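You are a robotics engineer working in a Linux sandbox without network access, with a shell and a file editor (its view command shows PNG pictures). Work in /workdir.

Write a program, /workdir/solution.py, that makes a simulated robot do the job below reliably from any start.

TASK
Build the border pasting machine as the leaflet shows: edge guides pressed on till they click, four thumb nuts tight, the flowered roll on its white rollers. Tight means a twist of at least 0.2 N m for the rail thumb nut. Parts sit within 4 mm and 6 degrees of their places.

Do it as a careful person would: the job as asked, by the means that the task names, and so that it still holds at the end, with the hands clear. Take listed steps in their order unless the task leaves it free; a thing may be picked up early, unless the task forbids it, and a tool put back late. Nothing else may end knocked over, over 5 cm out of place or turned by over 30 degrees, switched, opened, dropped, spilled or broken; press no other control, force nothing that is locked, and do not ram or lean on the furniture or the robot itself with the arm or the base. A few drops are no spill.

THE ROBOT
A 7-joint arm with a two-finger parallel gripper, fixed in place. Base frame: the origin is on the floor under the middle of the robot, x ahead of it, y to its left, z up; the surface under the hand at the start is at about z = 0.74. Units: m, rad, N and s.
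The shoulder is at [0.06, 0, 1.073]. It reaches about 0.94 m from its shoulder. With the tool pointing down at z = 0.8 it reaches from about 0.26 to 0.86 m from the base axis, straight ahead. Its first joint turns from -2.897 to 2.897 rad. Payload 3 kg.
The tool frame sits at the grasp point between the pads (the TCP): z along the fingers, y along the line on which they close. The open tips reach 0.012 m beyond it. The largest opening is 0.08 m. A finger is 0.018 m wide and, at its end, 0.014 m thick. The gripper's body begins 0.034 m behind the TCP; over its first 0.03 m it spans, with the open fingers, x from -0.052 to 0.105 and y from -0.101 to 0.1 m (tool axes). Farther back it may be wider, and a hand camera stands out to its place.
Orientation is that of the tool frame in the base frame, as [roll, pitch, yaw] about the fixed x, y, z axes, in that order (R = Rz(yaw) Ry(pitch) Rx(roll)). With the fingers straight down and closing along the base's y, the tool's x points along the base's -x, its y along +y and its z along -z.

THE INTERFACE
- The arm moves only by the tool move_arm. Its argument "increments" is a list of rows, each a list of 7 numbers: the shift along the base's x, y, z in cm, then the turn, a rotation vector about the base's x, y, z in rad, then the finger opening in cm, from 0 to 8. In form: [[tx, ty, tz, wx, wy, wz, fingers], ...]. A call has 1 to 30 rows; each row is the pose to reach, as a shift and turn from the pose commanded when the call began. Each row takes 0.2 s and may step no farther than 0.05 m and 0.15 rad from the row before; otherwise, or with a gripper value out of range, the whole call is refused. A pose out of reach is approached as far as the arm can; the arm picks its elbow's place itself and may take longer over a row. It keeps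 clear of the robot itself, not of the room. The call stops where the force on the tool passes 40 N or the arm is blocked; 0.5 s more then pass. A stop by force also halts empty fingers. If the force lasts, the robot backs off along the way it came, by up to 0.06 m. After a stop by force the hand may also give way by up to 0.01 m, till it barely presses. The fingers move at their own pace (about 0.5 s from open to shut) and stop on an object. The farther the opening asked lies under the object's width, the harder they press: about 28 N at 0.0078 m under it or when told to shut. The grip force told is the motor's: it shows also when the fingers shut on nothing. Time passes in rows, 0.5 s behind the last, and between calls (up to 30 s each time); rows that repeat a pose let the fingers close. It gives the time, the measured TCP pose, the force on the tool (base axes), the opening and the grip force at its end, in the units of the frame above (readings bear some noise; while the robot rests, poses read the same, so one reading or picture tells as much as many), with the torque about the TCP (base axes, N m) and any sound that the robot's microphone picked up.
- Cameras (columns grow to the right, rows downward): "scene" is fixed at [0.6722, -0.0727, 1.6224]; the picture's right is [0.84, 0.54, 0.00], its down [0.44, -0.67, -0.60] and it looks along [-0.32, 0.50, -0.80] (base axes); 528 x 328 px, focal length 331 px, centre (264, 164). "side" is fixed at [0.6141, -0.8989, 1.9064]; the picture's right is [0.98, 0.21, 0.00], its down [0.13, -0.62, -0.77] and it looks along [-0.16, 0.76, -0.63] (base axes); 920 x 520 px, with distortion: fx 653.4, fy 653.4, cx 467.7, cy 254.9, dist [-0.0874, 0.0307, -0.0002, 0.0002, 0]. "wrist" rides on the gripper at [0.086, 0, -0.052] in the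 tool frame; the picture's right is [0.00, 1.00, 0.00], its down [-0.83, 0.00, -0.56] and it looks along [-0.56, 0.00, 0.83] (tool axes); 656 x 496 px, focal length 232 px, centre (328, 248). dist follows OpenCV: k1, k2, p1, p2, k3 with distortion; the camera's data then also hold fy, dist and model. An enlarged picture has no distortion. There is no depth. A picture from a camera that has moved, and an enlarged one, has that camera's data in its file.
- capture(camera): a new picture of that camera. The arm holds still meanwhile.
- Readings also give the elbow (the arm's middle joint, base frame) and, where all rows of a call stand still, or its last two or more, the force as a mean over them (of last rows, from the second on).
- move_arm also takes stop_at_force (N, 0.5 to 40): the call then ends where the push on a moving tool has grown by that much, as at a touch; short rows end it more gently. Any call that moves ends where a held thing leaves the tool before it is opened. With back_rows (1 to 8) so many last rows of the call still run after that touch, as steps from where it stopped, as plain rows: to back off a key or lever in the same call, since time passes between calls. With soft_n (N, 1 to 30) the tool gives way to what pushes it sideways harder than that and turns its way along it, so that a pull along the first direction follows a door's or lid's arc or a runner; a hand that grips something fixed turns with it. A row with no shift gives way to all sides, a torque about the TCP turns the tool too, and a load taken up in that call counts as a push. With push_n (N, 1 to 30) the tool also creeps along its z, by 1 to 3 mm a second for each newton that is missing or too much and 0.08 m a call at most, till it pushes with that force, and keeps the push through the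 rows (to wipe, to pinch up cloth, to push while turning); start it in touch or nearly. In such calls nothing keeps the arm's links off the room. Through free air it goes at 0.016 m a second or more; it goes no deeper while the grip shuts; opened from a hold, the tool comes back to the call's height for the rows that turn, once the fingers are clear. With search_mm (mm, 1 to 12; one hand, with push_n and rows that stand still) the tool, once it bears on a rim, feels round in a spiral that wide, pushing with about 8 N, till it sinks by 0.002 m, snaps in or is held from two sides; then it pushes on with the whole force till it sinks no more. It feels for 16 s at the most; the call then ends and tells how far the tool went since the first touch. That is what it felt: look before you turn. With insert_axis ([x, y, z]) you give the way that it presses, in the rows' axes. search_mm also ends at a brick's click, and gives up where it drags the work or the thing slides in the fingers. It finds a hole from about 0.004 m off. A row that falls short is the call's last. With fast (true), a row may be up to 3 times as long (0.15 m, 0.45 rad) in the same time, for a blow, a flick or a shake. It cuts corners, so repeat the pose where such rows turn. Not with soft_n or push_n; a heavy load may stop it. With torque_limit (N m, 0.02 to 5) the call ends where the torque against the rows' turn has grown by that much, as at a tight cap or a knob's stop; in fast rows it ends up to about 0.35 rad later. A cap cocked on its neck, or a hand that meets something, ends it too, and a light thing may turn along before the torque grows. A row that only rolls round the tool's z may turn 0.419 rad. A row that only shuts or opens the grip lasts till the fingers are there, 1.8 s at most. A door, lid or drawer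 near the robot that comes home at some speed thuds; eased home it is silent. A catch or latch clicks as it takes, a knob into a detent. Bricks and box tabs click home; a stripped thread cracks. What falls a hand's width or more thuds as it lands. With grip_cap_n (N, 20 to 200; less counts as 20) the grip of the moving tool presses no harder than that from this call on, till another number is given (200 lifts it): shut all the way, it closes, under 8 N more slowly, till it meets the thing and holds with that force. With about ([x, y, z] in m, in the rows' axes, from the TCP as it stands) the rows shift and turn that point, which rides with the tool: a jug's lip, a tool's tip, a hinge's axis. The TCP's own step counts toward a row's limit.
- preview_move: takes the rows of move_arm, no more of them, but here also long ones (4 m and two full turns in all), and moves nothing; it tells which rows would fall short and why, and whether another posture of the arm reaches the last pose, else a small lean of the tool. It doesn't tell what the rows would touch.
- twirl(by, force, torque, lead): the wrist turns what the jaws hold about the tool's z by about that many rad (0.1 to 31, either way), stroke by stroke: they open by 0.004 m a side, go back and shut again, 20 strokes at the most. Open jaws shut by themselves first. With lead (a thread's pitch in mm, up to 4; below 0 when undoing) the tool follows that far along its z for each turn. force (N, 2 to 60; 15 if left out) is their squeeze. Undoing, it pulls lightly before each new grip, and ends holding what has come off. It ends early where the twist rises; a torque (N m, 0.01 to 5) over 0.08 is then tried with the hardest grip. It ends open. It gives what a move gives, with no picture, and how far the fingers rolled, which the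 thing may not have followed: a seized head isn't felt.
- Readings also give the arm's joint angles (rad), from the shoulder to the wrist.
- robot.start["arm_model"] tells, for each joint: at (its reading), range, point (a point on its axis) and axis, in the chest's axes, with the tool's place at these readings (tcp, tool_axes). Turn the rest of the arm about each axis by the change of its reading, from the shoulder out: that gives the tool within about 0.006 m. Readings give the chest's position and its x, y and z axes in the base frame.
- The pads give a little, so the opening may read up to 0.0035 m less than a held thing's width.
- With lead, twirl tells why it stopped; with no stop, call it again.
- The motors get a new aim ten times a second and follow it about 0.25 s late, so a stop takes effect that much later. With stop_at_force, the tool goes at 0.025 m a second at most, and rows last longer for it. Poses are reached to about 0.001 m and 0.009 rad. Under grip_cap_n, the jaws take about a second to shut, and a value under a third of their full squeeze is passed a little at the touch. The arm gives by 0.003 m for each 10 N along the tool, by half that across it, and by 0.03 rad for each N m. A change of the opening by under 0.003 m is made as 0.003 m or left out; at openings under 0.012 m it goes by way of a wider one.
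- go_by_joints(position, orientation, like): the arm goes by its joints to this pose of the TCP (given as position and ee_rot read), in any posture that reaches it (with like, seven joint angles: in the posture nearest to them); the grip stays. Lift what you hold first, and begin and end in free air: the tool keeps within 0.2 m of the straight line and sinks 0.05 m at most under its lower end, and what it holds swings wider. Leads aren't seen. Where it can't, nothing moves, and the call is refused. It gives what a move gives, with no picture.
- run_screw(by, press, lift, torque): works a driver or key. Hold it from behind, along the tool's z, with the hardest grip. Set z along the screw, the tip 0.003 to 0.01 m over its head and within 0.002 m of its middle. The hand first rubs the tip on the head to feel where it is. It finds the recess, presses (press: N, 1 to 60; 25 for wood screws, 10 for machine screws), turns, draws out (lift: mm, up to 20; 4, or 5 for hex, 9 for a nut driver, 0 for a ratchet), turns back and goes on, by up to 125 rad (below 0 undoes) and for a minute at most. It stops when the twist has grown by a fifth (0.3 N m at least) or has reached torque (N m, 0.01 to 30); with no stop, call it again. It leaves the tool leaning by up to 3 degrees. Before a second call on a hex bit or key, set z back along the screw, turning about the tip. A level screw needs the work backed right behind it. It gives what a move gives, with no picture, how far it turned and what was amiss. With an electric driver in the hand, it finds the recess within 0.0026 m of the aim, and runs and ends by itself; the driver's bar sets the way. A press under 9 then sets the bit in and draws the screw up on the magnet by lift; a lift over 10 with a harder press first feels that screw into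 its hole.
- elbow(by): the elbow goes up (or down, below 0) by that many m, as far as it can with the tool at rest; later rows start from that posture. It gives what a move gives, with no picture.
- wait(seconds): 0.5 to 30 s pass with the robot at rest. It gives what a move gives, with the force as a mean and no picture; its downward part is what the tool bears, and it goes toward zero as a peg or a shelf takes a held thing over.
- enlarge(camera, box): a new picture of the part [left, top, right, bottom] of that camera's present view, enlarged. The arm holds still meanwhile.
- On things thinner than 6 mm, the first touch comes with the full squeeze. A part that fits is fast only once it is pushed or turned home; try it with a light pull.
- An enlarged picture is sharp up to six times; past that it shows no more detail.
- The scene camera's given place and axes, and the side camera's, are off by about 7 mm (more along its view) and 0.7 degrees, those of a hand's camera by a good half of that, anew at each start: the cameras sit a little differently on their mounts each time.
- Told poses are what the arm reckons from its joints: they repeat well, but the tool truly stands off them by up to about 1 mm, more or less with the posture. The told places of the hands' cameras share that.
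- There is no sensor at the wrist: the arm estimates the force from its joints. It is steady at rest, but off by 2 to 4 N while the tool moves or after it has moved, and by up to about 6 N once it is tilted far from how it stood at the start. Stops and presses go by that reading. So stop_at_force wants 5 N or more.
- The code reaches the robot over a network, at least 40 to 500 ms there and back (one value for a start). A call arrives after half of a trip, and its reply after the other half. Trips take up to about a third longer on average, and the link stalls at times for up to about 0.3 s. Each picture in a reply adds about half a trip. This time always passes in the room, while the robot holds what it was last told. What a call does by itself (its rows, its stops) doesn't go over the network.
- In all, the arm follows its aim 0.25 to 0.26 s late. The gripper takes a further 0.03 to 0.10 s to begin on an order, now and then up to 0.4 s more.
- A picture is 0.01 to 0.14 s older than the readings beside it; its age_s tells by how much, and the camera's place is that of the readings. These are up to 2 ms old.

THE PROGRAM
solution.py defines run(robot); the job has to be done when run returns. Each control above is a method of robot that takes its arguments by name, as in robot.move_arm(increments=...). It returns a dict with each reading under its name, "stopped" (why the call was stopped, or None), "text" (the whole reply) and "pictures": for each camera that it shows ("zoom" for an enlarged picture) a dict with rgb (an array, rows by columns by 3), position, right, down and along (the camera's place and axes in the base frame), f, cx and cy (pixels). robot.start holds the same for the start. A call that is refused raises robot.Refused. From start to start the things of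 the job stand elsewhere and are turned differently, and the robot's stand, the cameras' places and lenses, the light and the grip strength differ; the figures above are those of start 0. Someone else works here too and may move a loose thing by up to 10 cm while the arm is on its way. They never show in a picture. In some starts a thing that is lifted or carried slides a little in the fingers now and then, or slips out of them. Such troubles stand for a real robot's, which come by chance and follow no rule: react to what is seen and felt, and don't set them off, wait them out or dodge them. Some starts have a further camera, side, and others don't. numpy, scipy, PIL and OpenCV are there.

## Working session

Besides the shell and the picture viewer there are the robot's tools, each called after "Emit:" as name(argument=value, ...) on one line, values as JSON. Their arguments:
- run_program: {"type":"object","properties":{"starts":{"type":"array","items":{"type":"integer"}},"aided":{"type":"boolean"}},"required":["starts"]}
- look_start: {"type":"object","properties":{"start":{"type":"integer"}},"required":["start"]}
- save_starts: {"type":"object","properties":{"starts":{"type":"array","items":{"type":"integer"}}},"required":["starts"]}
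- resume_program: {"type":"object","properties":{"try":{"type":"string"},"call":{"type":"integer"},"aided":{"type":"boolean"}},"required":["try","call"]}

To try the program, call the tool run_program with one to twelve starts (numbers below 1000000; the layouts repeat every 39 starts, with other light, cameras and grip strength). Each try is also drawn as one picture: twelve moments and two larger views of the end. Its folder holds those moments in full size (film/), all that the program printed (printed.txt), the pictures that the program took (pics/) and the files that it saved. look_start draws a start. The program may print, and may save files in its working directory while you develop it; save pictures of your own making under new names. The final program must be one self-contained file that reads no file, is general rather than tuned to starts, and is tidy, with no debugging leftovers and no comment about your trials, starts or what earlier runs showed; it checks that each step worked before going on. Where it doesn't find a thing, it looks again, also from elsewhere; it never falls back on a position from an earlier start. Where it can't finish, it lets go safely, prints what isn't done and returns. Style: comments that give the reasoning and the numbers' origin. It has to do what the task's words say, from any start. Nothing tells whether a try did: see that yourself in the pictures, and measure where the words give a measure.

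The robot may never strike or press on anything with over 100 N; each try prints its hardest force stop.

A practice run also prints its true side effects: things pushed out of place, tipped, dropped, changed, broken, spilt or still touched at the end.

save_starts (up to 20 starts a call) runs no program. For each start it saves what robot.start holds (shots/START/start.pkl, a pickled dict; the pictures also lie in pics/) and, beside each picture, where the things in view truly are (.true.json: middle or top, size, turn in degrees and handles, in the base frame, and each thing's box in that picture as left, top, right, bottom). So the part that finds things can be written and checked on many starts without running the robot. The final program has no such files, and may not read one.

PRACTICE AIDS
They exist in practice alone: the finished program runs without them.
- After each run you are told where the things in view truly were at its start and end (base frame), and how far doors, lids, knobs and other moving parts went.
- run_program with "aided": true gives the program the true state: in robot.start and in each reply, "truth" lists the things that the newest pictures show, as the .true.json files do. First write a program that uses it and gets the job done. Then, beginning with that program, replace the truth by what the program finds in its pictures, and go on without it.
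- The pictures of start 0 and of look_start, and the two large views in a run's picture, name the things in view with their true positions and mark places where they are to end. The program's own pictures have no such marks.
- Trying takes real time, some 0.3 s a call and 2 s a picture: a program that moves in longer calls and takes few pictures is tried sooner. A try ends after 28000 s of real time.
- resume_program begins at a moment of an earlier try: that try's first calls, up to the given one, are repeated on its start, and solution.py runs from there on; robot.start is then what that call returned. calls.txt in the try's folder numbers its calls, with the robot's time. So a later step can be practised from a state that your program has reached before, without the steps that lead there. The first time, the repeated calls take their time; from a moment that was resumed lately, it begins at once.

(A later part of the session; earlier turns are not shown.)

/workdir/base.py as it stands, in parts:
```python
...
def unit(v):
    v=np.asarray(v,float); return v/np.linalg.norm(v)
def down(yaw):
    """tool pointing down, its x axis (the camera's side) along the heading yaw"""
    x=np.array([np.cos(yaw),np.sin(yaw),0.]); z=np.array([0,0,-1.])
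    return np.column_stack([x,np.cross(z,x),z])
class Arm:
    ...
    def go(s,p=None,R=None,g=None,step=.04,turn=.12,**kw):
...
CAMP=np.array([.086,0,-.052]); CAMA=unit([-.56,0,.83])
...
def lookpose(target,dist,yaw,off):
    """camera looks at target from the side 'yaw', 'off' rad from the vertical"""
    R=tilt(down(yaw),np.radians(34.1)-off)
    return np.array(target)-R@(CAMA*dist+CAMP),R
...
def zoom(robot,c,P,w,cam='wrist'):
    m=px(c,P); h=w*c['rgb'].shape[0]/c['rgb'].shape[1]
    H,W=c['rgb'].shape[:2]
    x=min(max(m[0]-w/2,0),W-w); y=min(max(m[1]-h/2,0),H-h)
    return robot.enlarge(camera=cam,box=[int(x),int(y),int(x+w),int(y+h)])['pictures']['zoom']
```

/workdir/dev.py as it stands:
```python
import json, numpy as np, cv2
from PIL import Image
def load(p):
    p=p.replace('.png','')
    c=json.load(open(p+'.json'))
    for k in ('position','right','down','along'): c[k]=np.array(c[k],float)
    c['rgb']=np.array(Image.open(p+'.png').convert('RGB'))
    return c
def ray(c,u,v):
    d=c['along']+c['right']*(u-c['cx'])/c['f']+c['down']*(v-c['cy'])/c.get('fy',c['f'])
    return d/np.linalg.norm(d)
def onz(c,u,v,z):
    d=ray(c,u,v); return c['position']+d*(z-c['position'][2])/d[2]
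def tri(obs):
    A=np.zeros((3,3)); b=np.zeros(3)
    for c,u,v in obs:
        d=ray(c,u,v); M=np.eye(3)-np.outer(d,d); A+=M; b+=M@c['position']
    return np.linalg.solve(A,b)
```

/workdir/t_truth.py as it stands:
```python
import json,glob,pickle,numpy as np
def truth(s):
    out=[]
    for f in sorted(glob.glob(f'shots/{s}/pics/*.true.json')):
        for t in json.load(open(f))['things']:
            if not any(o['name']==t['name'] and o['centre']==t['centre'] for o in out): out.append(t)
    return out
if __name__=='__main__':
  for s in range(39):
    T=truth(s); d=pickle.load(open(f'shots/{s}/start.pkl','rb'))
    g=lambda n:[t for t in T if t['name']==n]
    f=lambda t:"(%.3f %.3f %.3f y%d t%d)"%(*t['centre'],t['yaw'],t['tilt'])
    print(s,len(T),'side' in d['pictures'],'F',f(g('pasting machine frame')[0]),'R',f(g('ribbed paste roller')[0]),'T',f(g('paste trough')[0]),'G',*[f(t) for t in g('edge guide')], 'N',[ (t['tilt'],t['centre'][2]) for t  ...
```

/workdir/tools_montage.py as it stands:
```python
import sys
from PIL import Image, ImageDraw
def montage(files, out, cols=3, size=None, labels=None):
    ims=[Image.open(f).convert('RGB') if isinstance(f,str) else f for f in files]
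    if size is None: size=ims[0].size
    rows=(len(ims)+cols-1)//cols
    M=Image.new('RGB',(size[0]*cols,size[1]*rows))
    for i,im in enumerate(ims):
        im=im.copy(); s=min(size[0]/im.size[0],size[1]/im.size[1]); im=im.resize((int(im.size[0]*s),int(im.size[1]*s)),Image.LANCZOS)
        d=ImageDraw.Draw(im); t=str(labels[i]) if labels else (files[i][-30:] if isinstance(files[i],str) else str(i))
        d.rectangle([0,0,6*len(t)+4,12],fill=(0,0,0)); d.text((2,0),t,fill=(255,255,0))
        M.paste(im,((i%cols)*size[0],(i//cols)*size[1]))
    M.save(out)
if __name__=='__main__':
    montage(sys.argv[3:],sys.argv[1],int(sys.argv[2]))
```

View /workdir/v/l1.png

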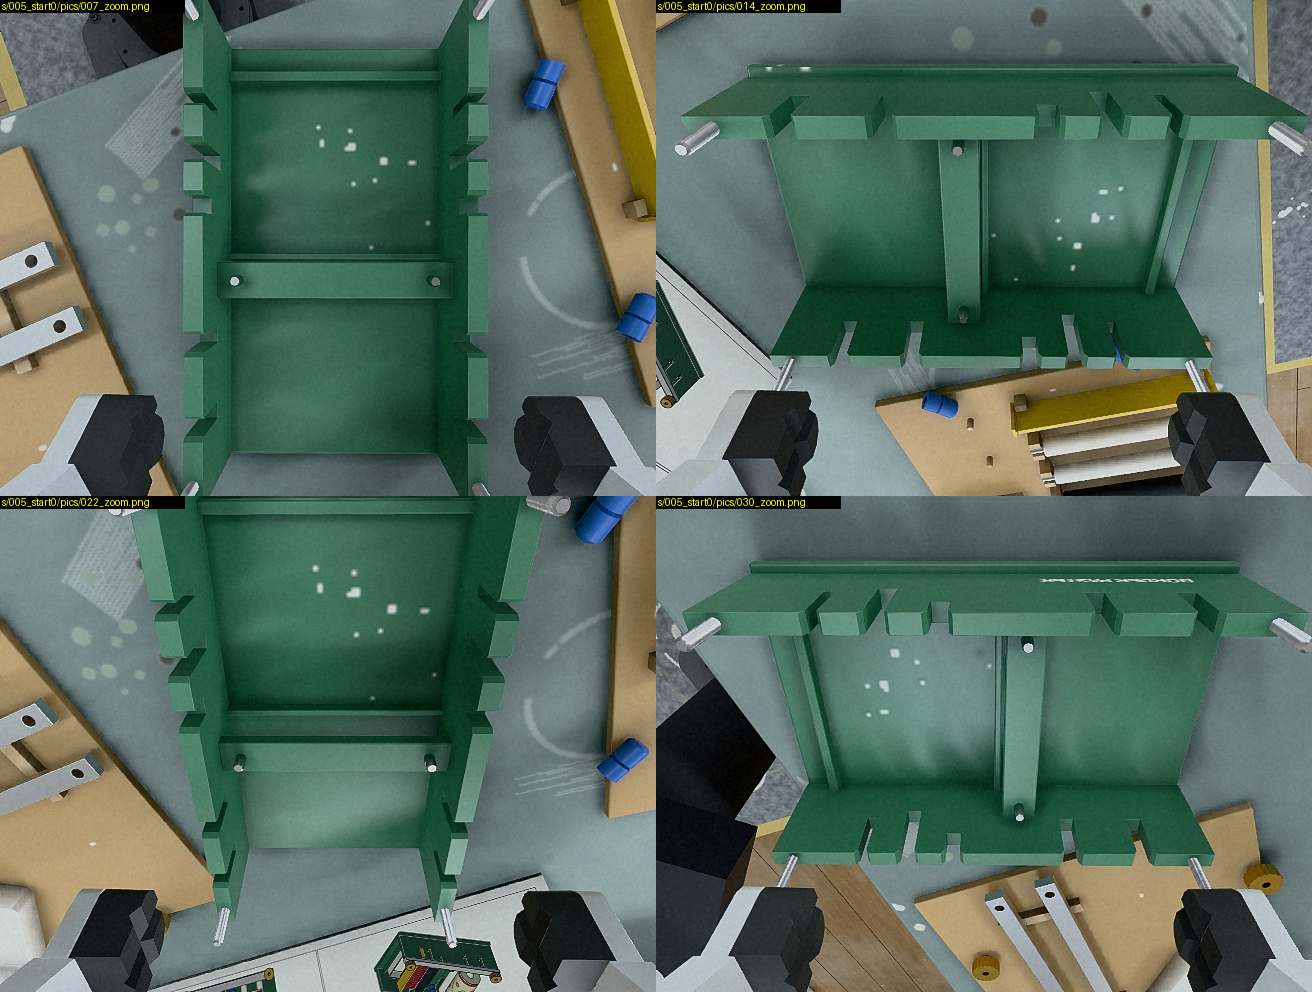

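View /workdir/v/l2.png

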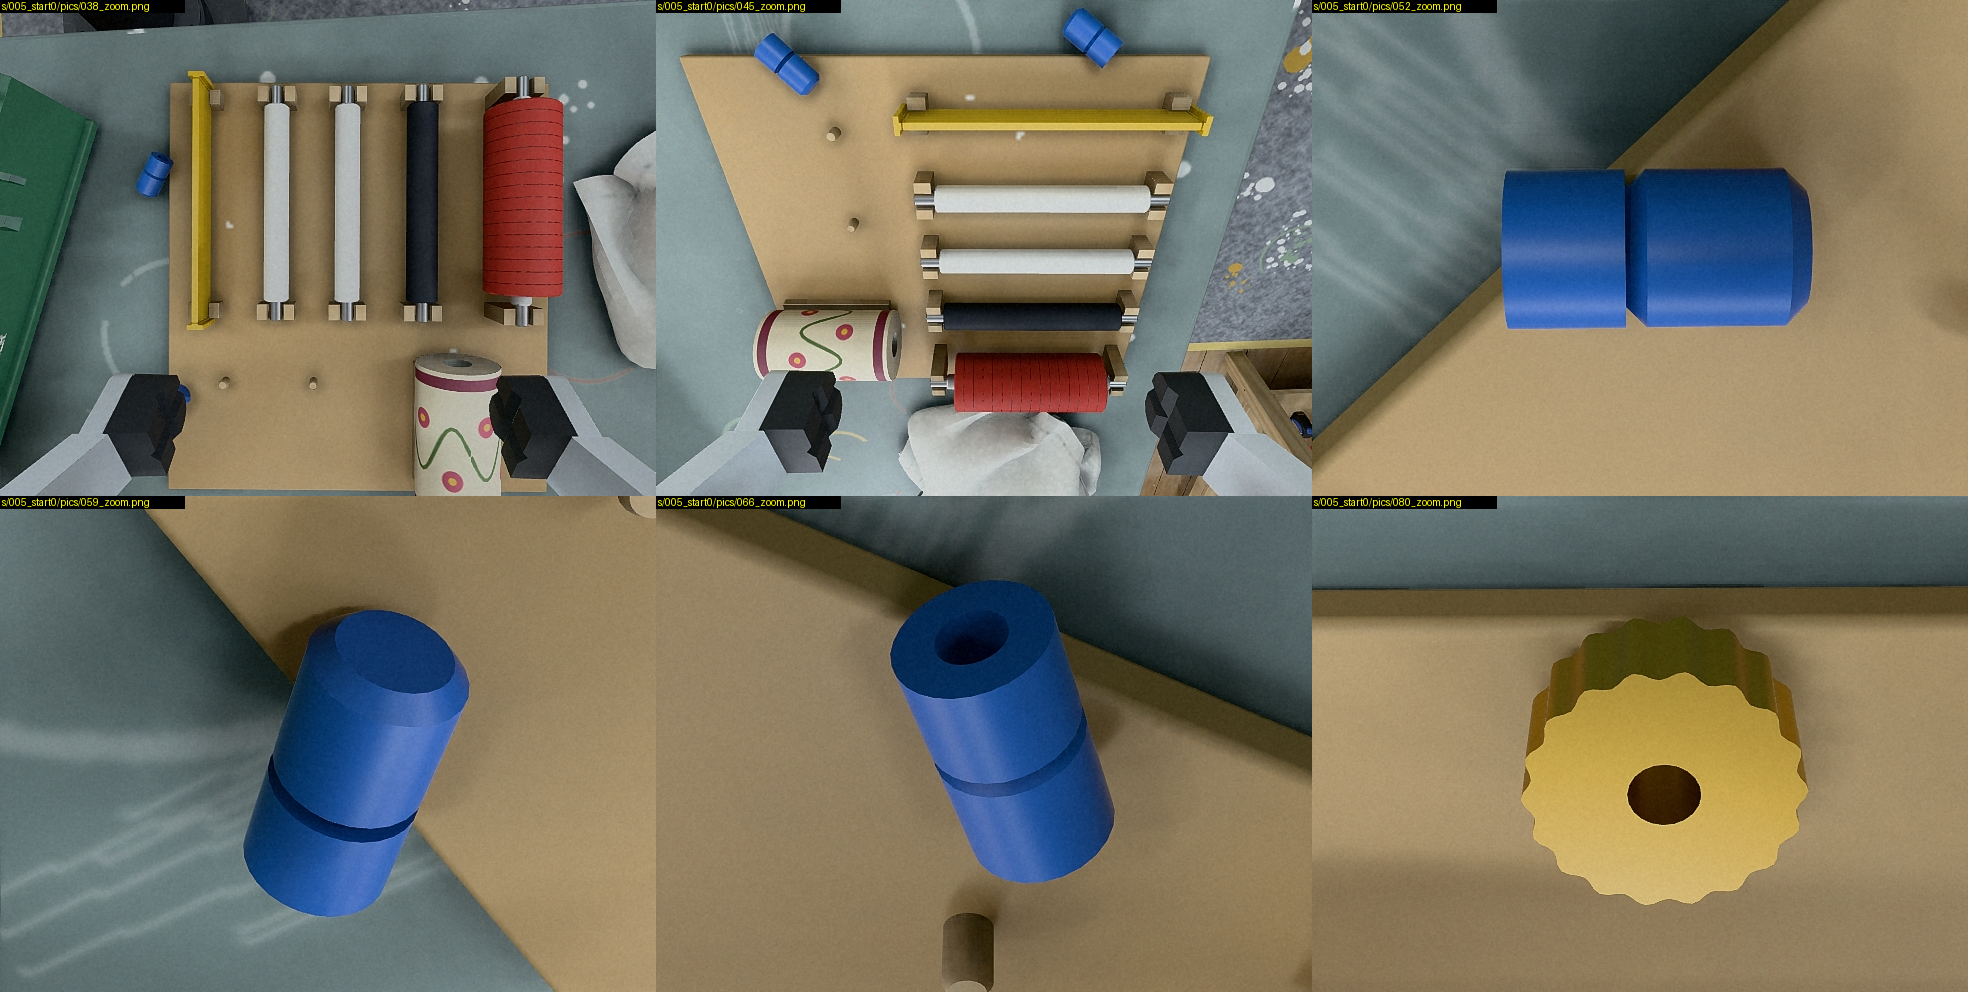

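View /workdir/v/l3.png

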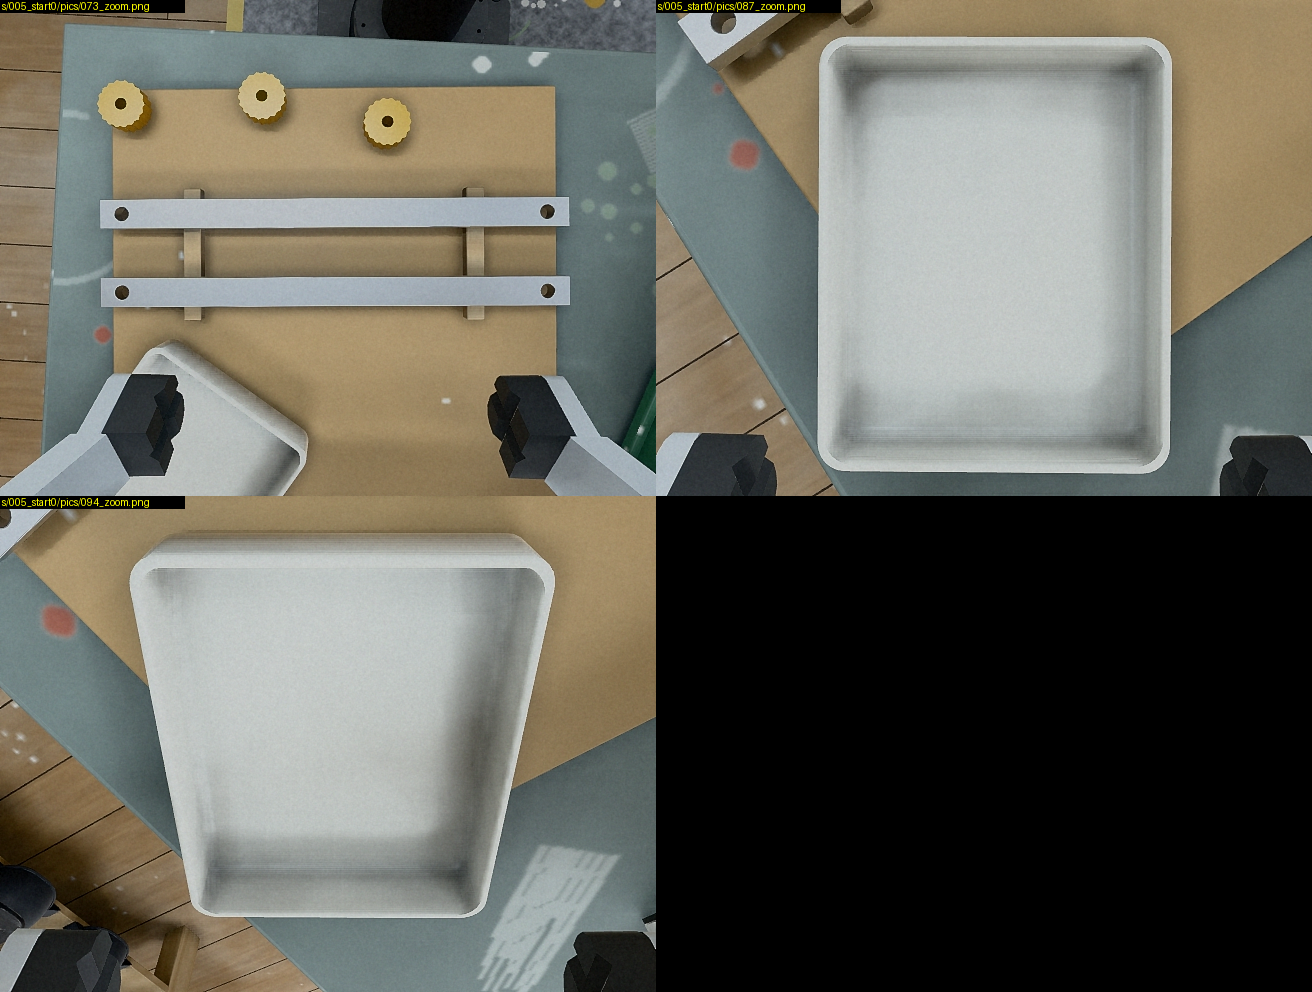

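View /workdir/v/l4.png

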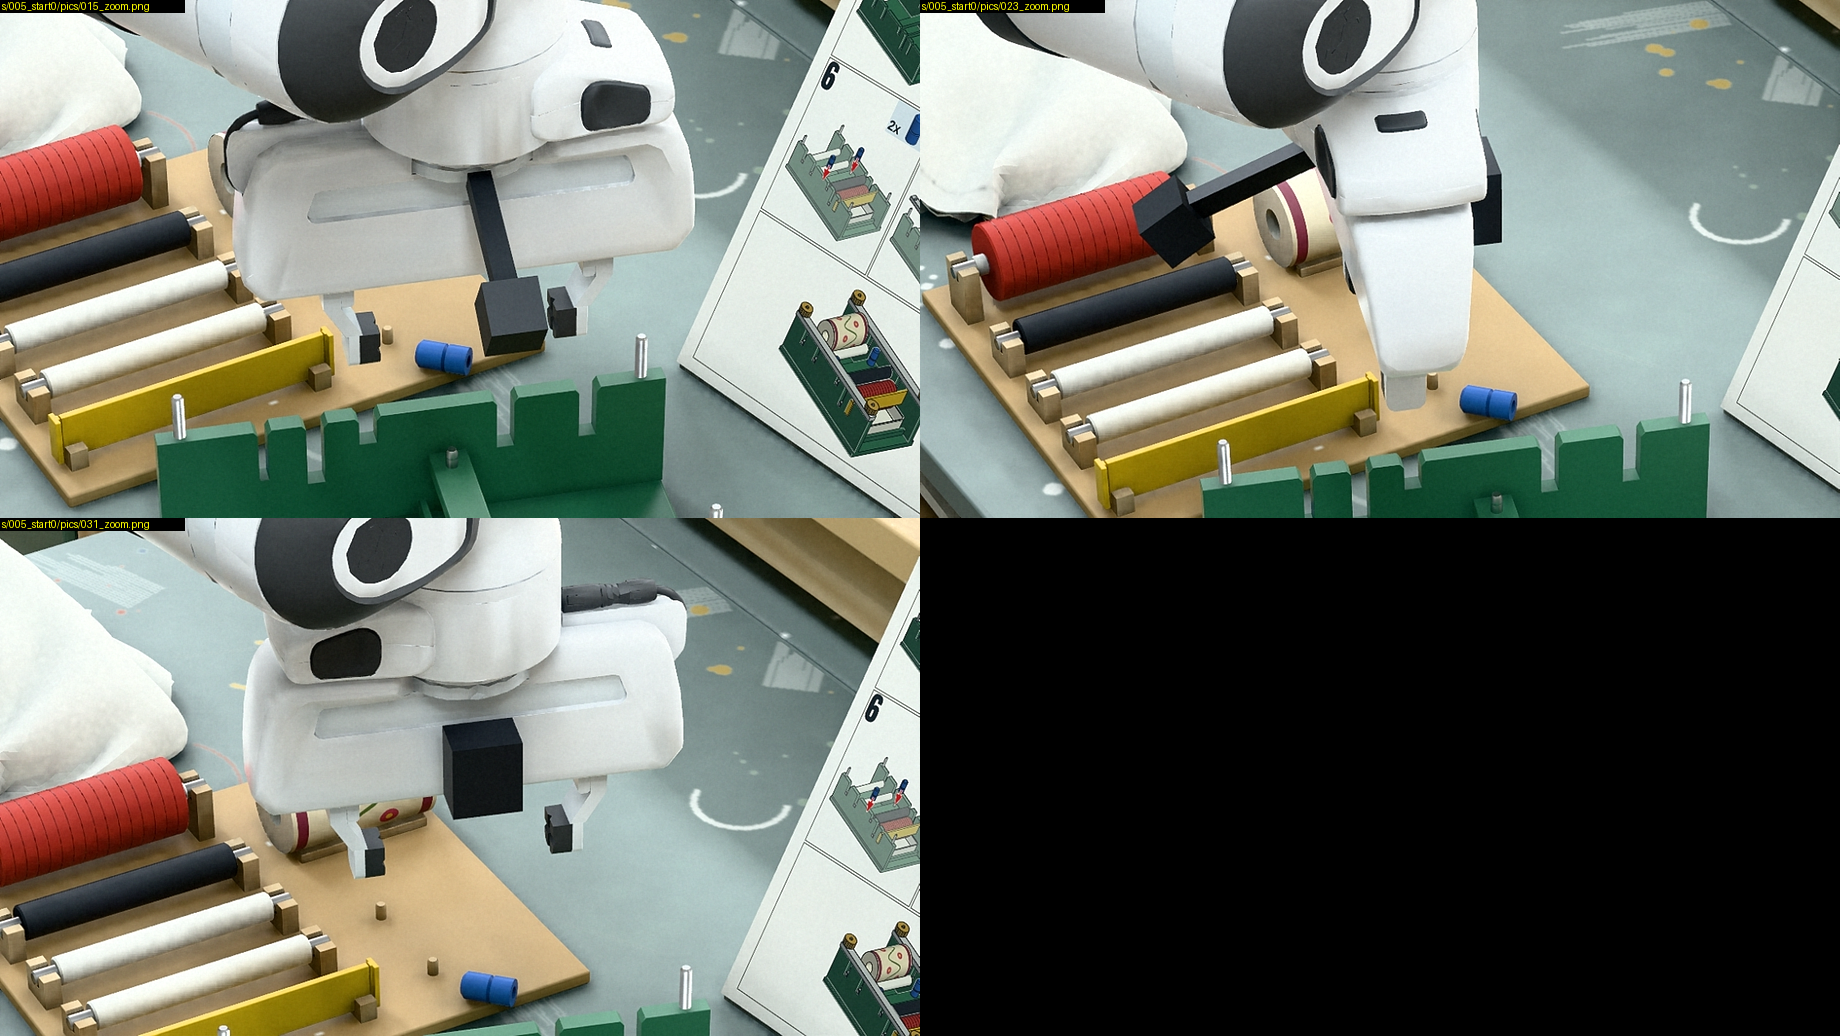

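```bash
cd /workdir
cat > t_ba.py <<'EOF'
from dev import *
import glob, itertools
from scipy.optimize import least_squares
from scipy.spatial.transform import Rotation as Rot
fs=sorted(glob.glob('runs/005_start0/pics/*wrist.png'))[1:]+sorted(glob.glob('runs/005_start0/pics/*zoom.png'))
C=[load(f) for f in fs]; C=[c for c in C if c['rgb'].shape[1]==656]
sift=cv2.SIFT_create(contrastThreshold=.02)
K=[sift.detectAndCompute(cv2.cvtColor(c['rgb'],cv2.COLOR_RGB2GRAY),None) for c in C]
bf=cv2.BFMatcher(); M=[]
for i,j in itertools.combinations(range(len(C)),2):
    if np.linalg.norm(C[i]['position']-C[j]['position'])<.02: continue
    for m,n in bf.knnMatch(K[i][1],K[j][1],k=2):
        if m.distance<.7*n.distance:
            a,b=K[i][0][m.queryIdx].pt,K[j][0][m.trainIdx].pt
            P=tri([(C[i],a[0]+.25,a[1]+.25),(C[j],b[0]+.25,b[1]+.25)])
            d=P-C[i]['position']; r=ray(C[i],a[0]+.25,a[1]+.25)
            if np.linalg.norm(d-r*(d@r))<.006 and .72<P[2]<1. and d@r>.11 and d@r<.45: M.append((i,j,a[0]+.25,a[1]+.25,b[0]+.25,b[1]+.25))
M=np.array(M); print(len(M))
P0=np.array([c['position'] for c in C]); R0=np.array([np.column_stack([c['right'],c['down'],c['along']]) for c in C]); I=np.array([[c['f'],c['cx'],c['cy']] for c in C])
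def res(x,ret=False):
    P=P0+R0@x[:3]; R=R0@Rot.from_rotvec(x[3:6]).as_matrix()
    o=[]
    for k,uv in ((M[:,0].astype(int),M[:,2:4]),(M[:,1].astype(int),M[:,4:6])):
        d=np.column_stack([(uv-I[k,1:])/I[k,:1]/(1+x[6]),np.ones(len(k))]); o.append((P[k],np.einsum('nij,nj->ni',R[k],d)))
    n=np.cross(o[0][1],o[1][1]); n/=np.linalg.norm(n,axis=1)[:,None]
    if ret:
        t=np.einsum('ni,ni->n',np.cross(o[1][0]-o[0][0],o[1][1]),n)/np.einsum('ni,ni->n',np.cross(o[0][1],o[1][1]),n); return o[0][0]+t[:,None]*o[0][1]
    return np.einsum('ni,ni->n',o[0][0]-o[1][0],n)*1000
s=least_squares(res,np.zeros(7),loss='cauchy',f_scale=.4,x_scale=.001)
print(s.x*1000, np.median(abs(res(np.zeros(7)))),np.median(abs(s.fun)))
s=least_squares(lambda x:res(np.r_[x,0]),np.zeros(6),loss='cauchy',f_scale=.4,x_scale=.001)
print(s.x*1000, np.median(abs(s.fun)))
X=res(np.r_[s.x,0],True); h,e=np.histogram(X[:,2],np.arange(.73,.76,.001)); print(list(zip(e.round(3),h)))
np.save('he0.npy',s.x)
EOF
python3 t_ba.py
```

```text
780
[-1.37601364 -0.16610085 -1.14594342  0.67723797 -9.23887759 -0.9747208
  2.53811429] 2.924730506223388 0.45959650132500107
[-1.35543323e+00  4.86396138e-03 -6.02877908e-01  1.27769189e+00
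 -9.27048367e+00 -1.12480836e+00] 0.4780624371808831
[(np.float64(0.73), np.int64(1)), (np.float64(0.731), np.int64(4)), (np.float64(0.732), np.int64(1)), (np.float64(0.733), np.int64(4)), (np.float64(0.734), np.int64(3)), (np.float64(0.735), np.int64(5)), (np.float64(0.736), np.int64(7)), (np.float64(0.737), np.int64(15)), (np.float64(0.738), np.int64(31)), (np.float64(0.739), np.int64(134)), (np.float64(0.74), np.int64(77)), (np.float64(0.741), np.int64(26)), (np.float64(0.742), np.int64(11)), (np.float64(0.743), np.int64(12)), (np.float64(0.744), np.int64(13)), (np.float64(0.745), np.int64(3)), (np.float64(0.746), np.int64(11)), (np.float64(0.747), np.int64(16)), (np.float64(0.748), np.int64(7)), (np.float64(0.749), np.int64(11)), (np.float64(0.75), np.int64(38)), (np.float64(0.751), np.int64(7)), (np.float64(0.752), np.int64(6)), (np.float64(0.753), np.int64(3)), (np.float64(0.754), np.int64(6)), (np.float64(0.755), np.int64(7)), (np.float64(0.756), np.int64(8)), (np.float64(0.757), np.int64(6)), (np.float64(0.758), np.int64(7)), (np.float64(0.759), np.int64(7))]
```

```bash
cd /workdir && cat >> dev.py <<'EOF'
from scipy.spatial.transform import Rotation as Rot
def fix(c,x):
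    c=dict(c); R=np.column_stack([c['right'],c['down'],c['along']])
    c['position']=c['position']+R@x[:3]; R=R@Rot.from_rotvec(x[3:6]).as_matrix()
    c['right'],c['down'],c['along']=R.T; return c
def proj(c,P):
    d=np.asarray(P)-c['position']; z=d@c['along']
    return np.stack([c['cx']+c['f']*(d@c['right'])/z,c['cy']+c['f']*(d@c['down'])/z],-1)
def rect(c,O,ex,ey,xr,yr,res,grid=.01):
    xs=np.arange(xr[0],xr[1],res); ys=np.arange(yr[1],yr[0],-res)
    X,Y=np.meshgrid(xs,ys); P=np.array(O)+X[...,None]*ex+Y[...,None]*ey
    uv=(proj(c,P)-.5).astype(np.float32)
    im=cv2.remap(c['rgb'],uv[...,0],uv[...,1],cv2.INTER_CUBIC)
    im=(255*(im/255.)**.7).astype(np.uint8)
    if grid:
        o=im.copy()
        for x in np.arange(np.ceil(xr[0]/grid)*grid,xr[1],grid):
            u=int(round((x-xr[0])/res)); cv2.line(o,(u,0),(u,im.shape[0]),(255,255,0),1)
        for y in np.arange(np.ceil(yr[0]/grid)*grid,yr[1],grid):
            v=int(round((yr[1]-y)/res)); cv2.line(o,(0,v),(im.shape[1],v),(255,255,0),1)
        im=cv2.addWeighted(im,.75,o,.25,0)
        for x in np.arange(np.ceil(xr[0]/grid)*grid,xr[1],grid):
            u=int(round((x-xr[0])/res)); cv2.putText(im,'%d'%round(x*1000),(u-10,10),0,.35,(255,0,0))
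        for y in np.arange(np.ceil(yr[0]/grid)*grid,yr[1],grid):
            v=int(round((yr[1]-y)/res)); cv2.putText(im,'%d'%round(y*1000),(0,v+3),0,.35,(255,0,0))
    return Image.fromarray(im)
EOF
python3 - <<'EOF'
from dev import *
x=np.load('he0.npy'); L=lambda n:fix(load('runs/005_start0/pics/%03d_zoom'%n),x)
A,B,C,D=L(7),L(14),L(22),L(30)
y=np.radians(-155); ex=np.array([np.cos(y),np.sin(y),0]); ey=np.cross([0,0,1],ex); O=np.array([.293,.471,.74])
loc=lambda P:(np.array([(P-O)@ex,(P-O)@ey,P[2]-.74])*1000).round(1)
print('peg',loc(tri([(A,235,282),(B,957-656,151),(C,239,768-496),(D,1020-656,817-496)])))
print('peg',loc(tri([(A,436,282),(B,963-656,316),(C,432,768-496),(D,1028-656,648-496)])))
print('wall corner',loc(tri([(A,184,332),(B,896-656,118)])))
print('bar',loc(tri([(A,219,298),(B,947-656,323)])),loc(tri([(A,452,298),(B,947-656,323)])))
print('floor',loc(tri([(A,437,453),(B,806-656,286)])))
print('stud',loc(tri([(B,682-656,150),(C,219,942-496)])))
ims=[rect(A,O+[0,0,.076],ex,ey,(-.14,.14),(-.09,.09),.0002)]
ims[0].save('v/l1.png')
ims=[rect(B,O-ey*.065,ex,np.array([0,0,1.]),(-.14,.14),(-.005,.105),.0002),rect(D,O+ey*.065,ex,np.array([0,0,1.]),(-.14,.14),(-.005,.105),.0002)]
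from tools_montage import montage
montage(ims,'v/l2.png',1)
EOF
```

```text
peg [-16.8  53.2  56.8]
peg [-17.  -52.3  55.6]
wall corner [-40.1  74.7  74.9]
bar [-15.3  37.7 155.7] [-26.9 -63.6  47.9]
floor [-127.5  -63.8   11.3]
stud [-117.4   69.8   96.4]
```

View /workdir/v/l1.png

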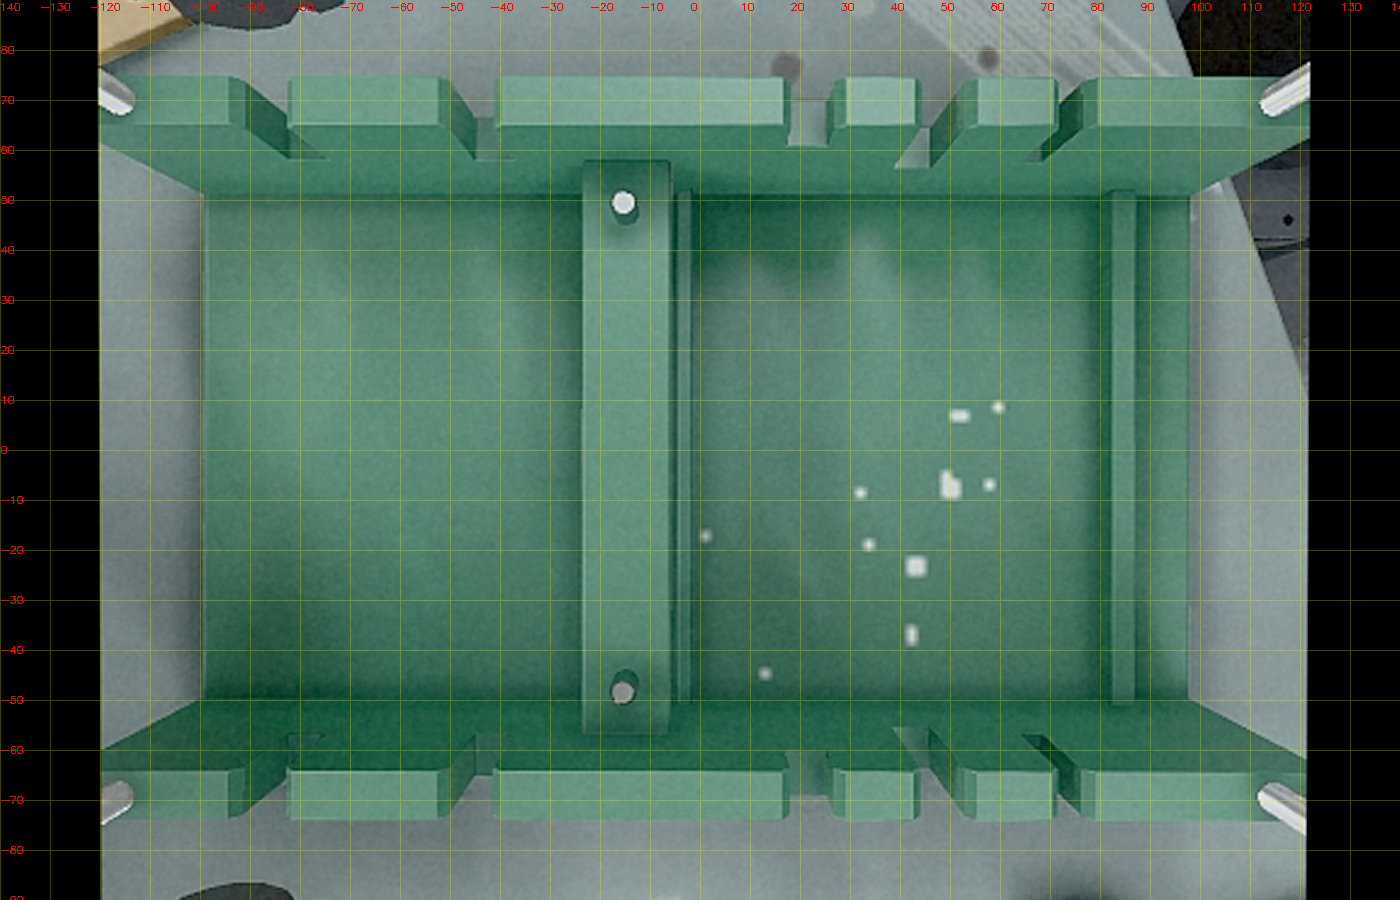

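View /workdir/v/l2.png

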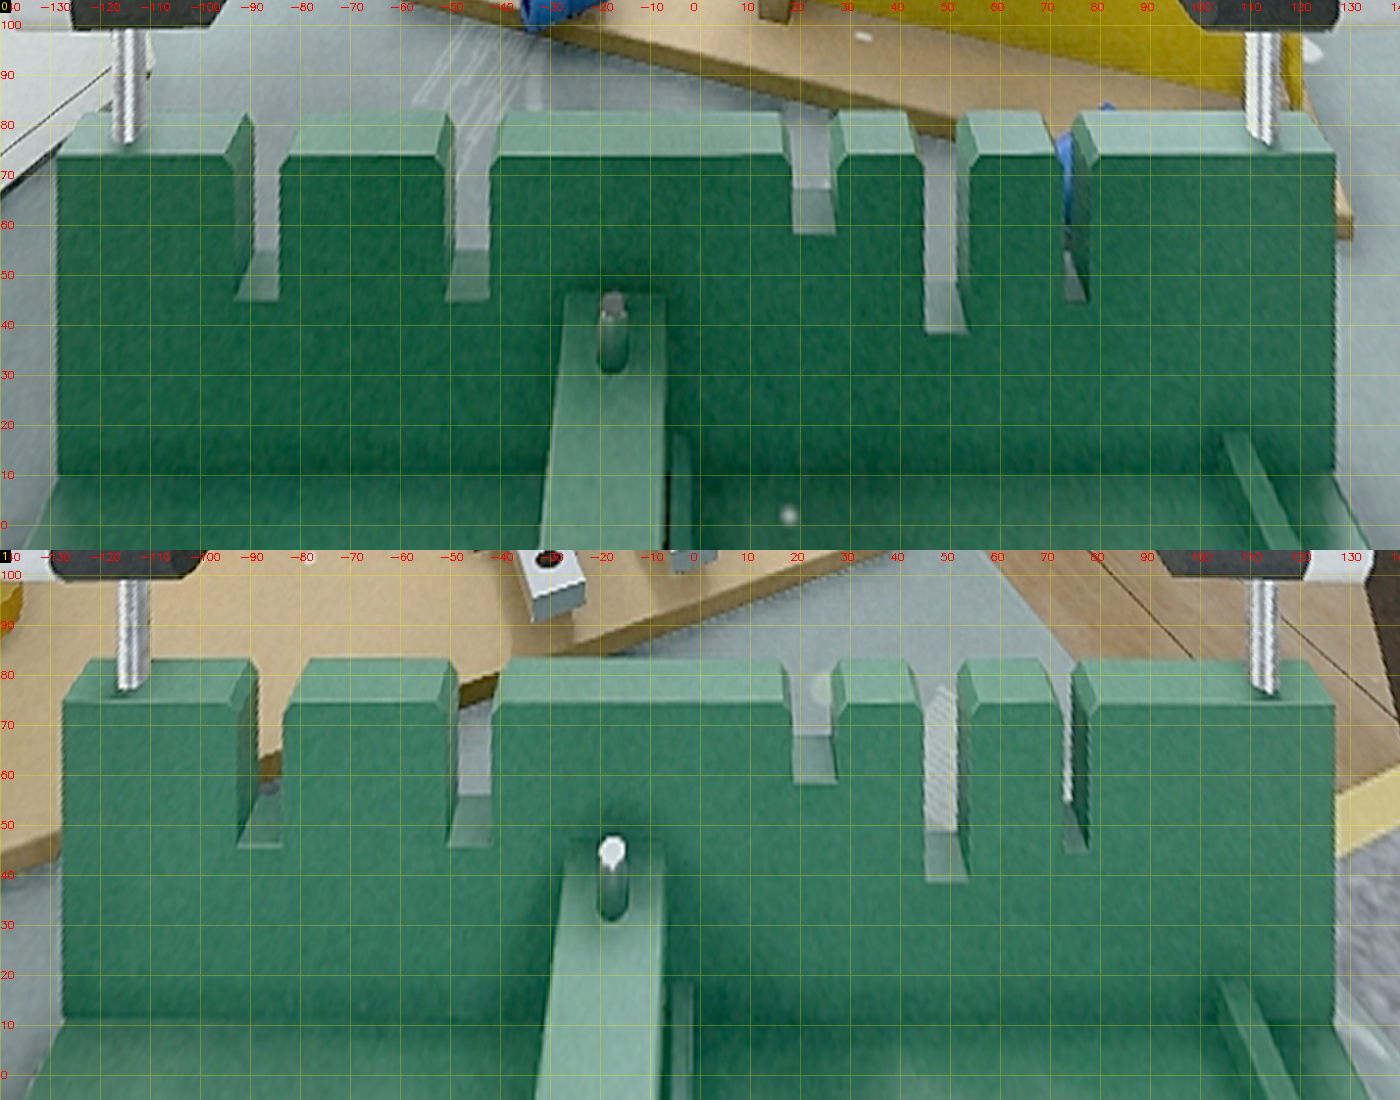

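```bash
cd /workdir
python3 - <<'EOF'
import pickle,numpy as np
from scipy.spatial.transform import Rotation as Rot
for s in range(39):
    d=pickle.load(open(f'shots/{s}/start.pkl','rb')); c=d['pictures']['wrist']; R=Rot.from_euler('xyz',d['ee_rot']).as_matrix()
    print(s,c['rgb'].shape[:2],c['f'],c['cx'],c['cy'],'dist' in c,(R.T@(c['position']-d['position'])).round(4),(R.T@c['along']).round(3),d['position'],d['ee_rot'][2],d['pictures']['scene']['f'],'dist' in d['pictures']['scene'],d['chest position'][2], d['arm_model']['point'][0][0])
EOF
cat > body.py <<'EOF'
def run(robot):
    a=Arm(robot)
    s=robot.start['pictures']['side']
    def view(T,dist,yaw,off,ws):
        p,R=lookpose(T,dist,np.radians(yaw),np.radians(off))
        a.go([a.p[0],a.p[1],max(a.p[2],p[2],.90)])
        a.go([p[0],p[1],a.p[2]],R); r=a.go(p); robot.wait(seconds=.5)
        c=dict(robot.start['pictures']['wrist']); 
        c['position']=a.pos+a.rot@CAMP; c['along']=a.rot@CAMA; c['right']=a.rot[:,1]; c['down']=np.cross(c['along'],c['right'])
        for w in ws: zoom(robot,c,T,w)
        return c
    # hand outline
    v=np.array([.6141,-.8989,1.9064])-[.45,.2,1.15]; v=unit(v)
    yaw=np.arctan2(v[1],v[0])
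    a.go([.45,.2,1.15],down(yaw-np.pi/2))
    R=Rot.from_rotvec(unit(np.cross([0,0,1],v))*-np.arcsin(v[2])).as_matrix()@a.R
    a.go(None,R); robot.wait(seconds=.5); zoom(robot,s,a.pos-a.rot[:,2]*.07,200,'side'); print(a.pos,a.r['ee_rot'])
    a.go(None,R@Rot.from_rotvec([0,0,-np.pi/2]).as_matrix(),.02); robot.wait(seconds=.5); zoom(robot,s,a.pos-a.rot[:,2]*.07,200,'side'); print(a.pos,a.r['ee_rot'],a.width)
    a.go(None,down(-2.4),.08)
    u=np.array([np.cos(np.radians(42)),np.sin(np.radians(42)),0])
    view(np.array([.134,.586,.77])+u*.072,.15,-138,0,[110])
    view(np.array([.134,.586,.764])+u*.072,.15,-48,45,[110])
    view(np.array([.102,.622,.762])+u*.068,.15,-138,0,[110])
    view(np.array([.039,.692,.764])+u*.068,.16,-138,10,[110])
    view(np.array([.001,.736,.776])-u*.06,.15,-138,0,[110])
    w=np.array([np.cos(np.radians(-42)),np.sin(np.radians(-42)),0])
    view(np.array([.462,.23,.764])+w*.112,.14,-132,0,[110])
    view([.449,.156,.755],.14,-132,70,[110])
    view([.293+.116*.906-.07*.4226,.471+.116*.4226+.07*.906,.83],.13,-155,45,[110])
EOF
cat base.py body.py > solution.py
```

```text
0 (496, 656) 232.2 328.0 248.0 False [ 0.085 -0.    -0.052] [-0.563  0.     0.827] [0.1223, 0.4864, 1.0742] -3.14 331.0 False 1.0731 0.06
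1 (496, 656) 232.2 328.0 248.0 False [ 0.0879 -0.0007 -0.0521] [-0.562 -0.001  0.827] [0.3674, 0.3219, 1.0224] -3.138 345.5 False 1.073 0.06
2 (496, 656) 232.2 328.0 248.0 False [ 0.0854 -0.001  -0.0519] [-0.561 -0.001  0.828] [-0.0023, 0.5053, 1.0943] -3.141 403.2 False 1.0731 0.06
3 (496, 656) 232.2 328.0 248.0 False [ 0.0876  0.0001 -0.0518] [-0.564 -0.002  0.826] [0.2242, 0.4903, 1.0255] -3.14 391.9 False 1.073 0.06
4 (496, 656) 232.2 328.0 248.0 False [ 0.0874 -0.0008 -0.0518] [-0.562 -0.002  0.827] [0.4559, 0.2429, 1.0704] 3.141 352.1 False 1.073 0.06
5 (496, 656) 232.2 328.0 248.0 False [ 0.0851  0.0005 -0.0517] [-0.561 -0.     0.828] [0.3879, 0.2913, 1.0751] 3.141 390.6 False 1.073 0.06
6 (496, 656) 232.2 328.0 248.0 False [ 0.0853 -0.0007 -0.0512] [-0.562 -0.     0.827] [0.1695, 0.4101, 1.0962] -3.14 448.4 False 1.073 0.06
7 (496, 656) 232.2 328.0 248.0 False [ 0.0876  0.0004 -0.0518] [-0.563  0.     0.826] [0.2103, 0.4839, 1.0] 3.137 356.4 False 1.073 0.06
8 (496, 656) 232.2 328.0 248.0 False [ 0.0875 -0.0008 -0.0515] [-0.562  0.     0.827] [0.4009, 0.0876, 1.0731] -3.141 342.7 False 1.0729 0.06
9 (496, 656) 232.2 328.0 248.0 False [ 0.0854  0.0004 -0.0517] [-0.562 -0.001  0.827] [0.4366, 0.1287, 1.0816] -3.142 385.4 False 1.073 0.06
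10 (496, 656) 232.2 328.0 248.0 False [ 0.0849  0.0004 -0.0518] [-0.564  0.001  0.826] [0.3769, 0.3195, 1.0623] -3.14 450.6 False 1.0731 0.06
11 (496, 656) 232.2 328.0 248.0 False [ 0.0871  0.0015 -0.052 ] [-0.562  0.     0.827] [0.413, 0.3505, 1.0118] 3.141 443.2 False 1.0731 0.06
12 (496, 656) 232.2 328.0 248.0 False [ 0.0868 -0.0008 -0.0516] [-0.563 -0.     0.827] [0.4166, 0.0315, 1.0603] 3.14 307.0 False 1.073 0.06
13 (496, 656) 232.2 328.0 248.0 False [ 0.0861  0.0016 -0.0521] [-0.561 -0.001  0.828] [0.0917, 0.4048, 1.0649] 3.142 376.5 False 1.073 0.06
14 (496, 656) 232.2 328.0 248.0 False [ 0.0873  0.0006 -0.0518] [-0.562 -0.001  0.827] [0.1355, 0.3829, 1.0754] -3.138 450.6 False 1.0729 0.06
15 (496, 656) 232.2 328.0 248.0 False [ 0.0854 -0.0008 -0.0518] [-0.562 -0.003  0.827] [0.3766, -0.0158, 1.0817] 3.137 450.6 False 1.0731 0.06
16 (496, 656) 232.2 328.0 248.0 False [ 0.0874 -0.0003 -0.0519] [-0.563  0.     0.826] [0.4382, 0.2081, 1.0516] -3.14 333.4 False 1.0728 0.06
17 (496, 656) 232.2 328.0 248.0 False [ 0.087   0.0012 -0.052 ] [-0.562 -0.001  0.827] [0.4362, 0.3124, 1.0295] 3.141 450.6 False 1.0729 0.06
18 (496, 656) 232.2 328.0 248.0 False [ 0.0853 -0.0009 -0.0518] [-0.563  0.001  0.827] [0.4133, 0.0948, 1.0726] -3.14 449.7 False 1.0731 0.06
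19 (496, 656) 232.2 328.0 248.0 False [ 0.0851 -0.0003 -0.0519] [-0.563 -0.001  0.827] [0.2798, 0.3849, 1.0389] 3.142 445.3 False 1.0729 0.06
20 (496, 656) 232.2 328.0 248.0 False [ 0.086  -0.001  -0.0521] [-0.561 -0.001  0.828] [0.2404, 0.4975, 1.0519] 3.141 450.6 False 1.0729 0.06
21 (496, 656) 232.2 328.0 248.0 False [ 0.0878 -0.0007 -0.0518] [-0.561  0.001  0.828] [0.4249, 0.2348, 1.0739] -3.141 330.2 False 1.0731 0.06
22 (496, 656) 232.2 328.0 248.0 False [ 0.0873  0.0009 -0.0519] [-0.562  0.002  0.827] [0.363, 0.4262, 1.0718] 3.141 360.9 False 1.0731 0.06
23 (496, 656) 232.2 328.0 248.0 False [ 0.0863  0.001  -0.0518] [-0.563  0.     0.826] [0.0417, 0.4988, 1.1034] -3.142 450.6 False 1.073 0.06
24 (496, 656) 232.2 328.0 248.0 False [ 0.0857 -0.0009 -0.0519] [-0.561 -0.     0.828] [0.1796, 0.3976, 1.0528] -3.14 388.6 False 1.0729 0.06
25 (496, 656) 232.2 328.0 248.0 False [ 0.0874  0.0002 -0.0519] [-0.563 -0.     0.827] [0.3931, 0.1258, 1.0568] -3.14 355.5 False 1.0729 0.06
26 (496, 656) 232.2 328.0 248.0 False [ 0.0866 -0.001  -0.0519] [-0.562  0.     0.827] [0.3758, 0.4151, 1.0011] -3.141 450.6 False 1.0731 0.06
27 (496, 656) 232.2 328.0 248.0 False [ 0.0867 -0.0013 -0.0517] [-0.562 -0.002  0.827] [0.3812, -0.0761, 1.0563] 3.141 450.6 False 1.073 0.06
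28 (496, 656) 232.2 328.0 248.0 False [ 0.0871  0.0007 -0.0518] [-0.561 -0.     0.828] [0.4404, 0.2031, 1.0823] 3.14 356.4 False 1.073 0.06
29 (496, 656) 232.2 328.0 248.0 False [ 0.0852  0.0008 -0.0521] [-0.561  0.     0.828] [0.2257, 0.3929, 1.0561] 3.14 411.6 False 1.073 0.06
30 (496, 656) 232.2 328.0 248.0 False [ 0.0873  0.0009 -0.0517] [-0.561  0.001  0.828] [0.3992, 0.3924, 1.0047] 3.141 450.6 False 1.0731 0.06
31 (496, 656) 232.2 328.0 248.0 False [ 0.0875 -0.0006 -0.0517] [-0.563 -0.     0.827] [0.4012, 0.2278, 1.0278] -3.14 398.4 False 1.0729 0.06
32 (496, 656) 232.2 328.0 248.0 False [ 0.0866  0.0012 -0.0518] [-0.562 -0.002  0.827] [0.1376, 0.4364, 1.0745] -3.141 356.4 False 1.0731 0.06
33 (496, 656) 232.2 328.0 248.0 False [ 0.086  -0.0014 -0.0518] [-0.563 -0.001  0.827] [0.4858, 0.0691, 1.0048] -3.14 438.0 False 1.0729 0.06
34 (496, 656) 232.2 328.0 248.0 False [ 0.0876  0.0005 -0.0516] [-0.561  0.     0.827] [0.4557, 0.0811, 1.1018] 3.14 371.6 False 1.073 0.06
35 (496, 656) 232.2 328.0 248.0 False [ 0.0857 -0.0009 -0.0519] [-0.562  0.     0.827] [0.3819, 0.2952, 1.0214] -3.14 424.4 False 1.0729 0.06
36 (496, 656) 232.2 328.0 248.0 False [ 0.0877 -0.0009 -0.0517] [-0.563 -0.001  0.826] [0.4942, 0.0888, 1.0517] -3.142 379.0 False 1.073 0.06
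37 (496, 656) 232.2 328.0 248.0 False [ 0.086  -0.0015 -0.0514] [-0.563 -0.     0.826] [0.0639, 0.5001, 1.0306] 3.141 436.6 False 1.0732 0.06
38 (496, 656) 232.2 328.0 248.0 False [ 0.0869  0.0009 -0.0518] [-0.561 -0.     0.828] [0.4313, 0.3559, 1.0737] -3.142 450.6 False 1.0729 0.06
```

Emit:
run_program(starts=[0], aided=true)

```text
start 0: the program ran to its end; ended at 66 s after 48 calls; force stops 0; side effects: none; picture: runs/006_start0/film.png
truly, at the start (base frame, m): pasting machine frame middle [0.293, 0.471, 0.789], turned -155.0 degrees; ribbed paste roller middle [0.001, 0.736, 0.776], turned -48.0 degrees; press roller middle [0.039, 0.692, 0.764], turned -48.0 degrees; idler roller middle [0.071, 0.657, 0.762], turned -48.0 degrees; idler roller middle [0.102, 0.622, 0.762], turned -48.0 degrees; wiper bar middle [0.134, 0.586, 0.764], turned -48.0 degrees; flowered border roll middle [0.134, 0.804, 0.773], turned -48.0 degrees; paste trough middle [0.628, 0.282, 0.76], turned 103.0 degrees; keeper rail middle [0.462, 0.23, 0.76], turned -42.0 degrees; keeper rail middle [0.491, 0.262, 0.76], turned -42.0 degrees; edge guide middle [0.25, 0.658, 0.755], turned 175.0 degrees; edge guide middle [0.143, 0.546, 0.751], turned 0.0 degrees; rail thumb nut middle [0.551, 0.42, 0.755], turned 40.0 degrees; rail thumb nut middle [0.407, 0.213, 0.755], turned -42.0 degrees; rail thumb nut middle [0.449, 0.156, 0.755], turned 101.0 degrees; rail thumb nut middle [0.509, 0.107, 0.755], turned 117.0 degrees
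truly, at the end (base frame, m): pasting machine frame middle [0.293, 0.471, 0.789], turned -155.0 degrees; ribbed paste roller middle [0.001, 0.736, 0.776], turned -48.0 degrees; press roller middle [0.039, 0.692, 0.764], turned -48.0 degrees; idler roller middle [0.071, 0.657, 0.762], turned -48.0 degrees; idler roller middle [0.102, 0.622, 0.762], turned -48.0 degrees; wiper bar middle [0.134, 0.586, 0.764], turned -48.0 degrees; flowered border roll middle [0.134, 0.804, 0.773], turned -48.0 degrees; paste trough middle [0.628, 0.282, 0.76], turned 103.0 degrees; keeper rail middle [0.462, 0.23, 0.76], turned -42.0 degrees; keeper rail middle [0.491, 0.262, 0.76], turned -42.0 degrees; edge guide middle [0.25, 0.658, 0.755], turned 175.0 degrees; rail thumb nut middle [0.551, 0.42, 0.755], turned 40.0 degrees; rail thumb nut middle [0.407, 0.213, 0.755], turned -42.0 degrees; rail thumb nut middle [0.449, 0.156, 0.755], turned 101.0 degrees; rail thumb nut middle [0.509, 0.107, 0.755], turned 117.0 degrees; pasting machine leaflet middle [0.593, 0.638, 0.873], turned -39.0 degrees
[0.4506 0.2002 1.1508] [-2.543, 0.0, -2.995]
[0.4498 0.2002 1.1504] [3.141, -0.599, -1.424] 0.0204
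```

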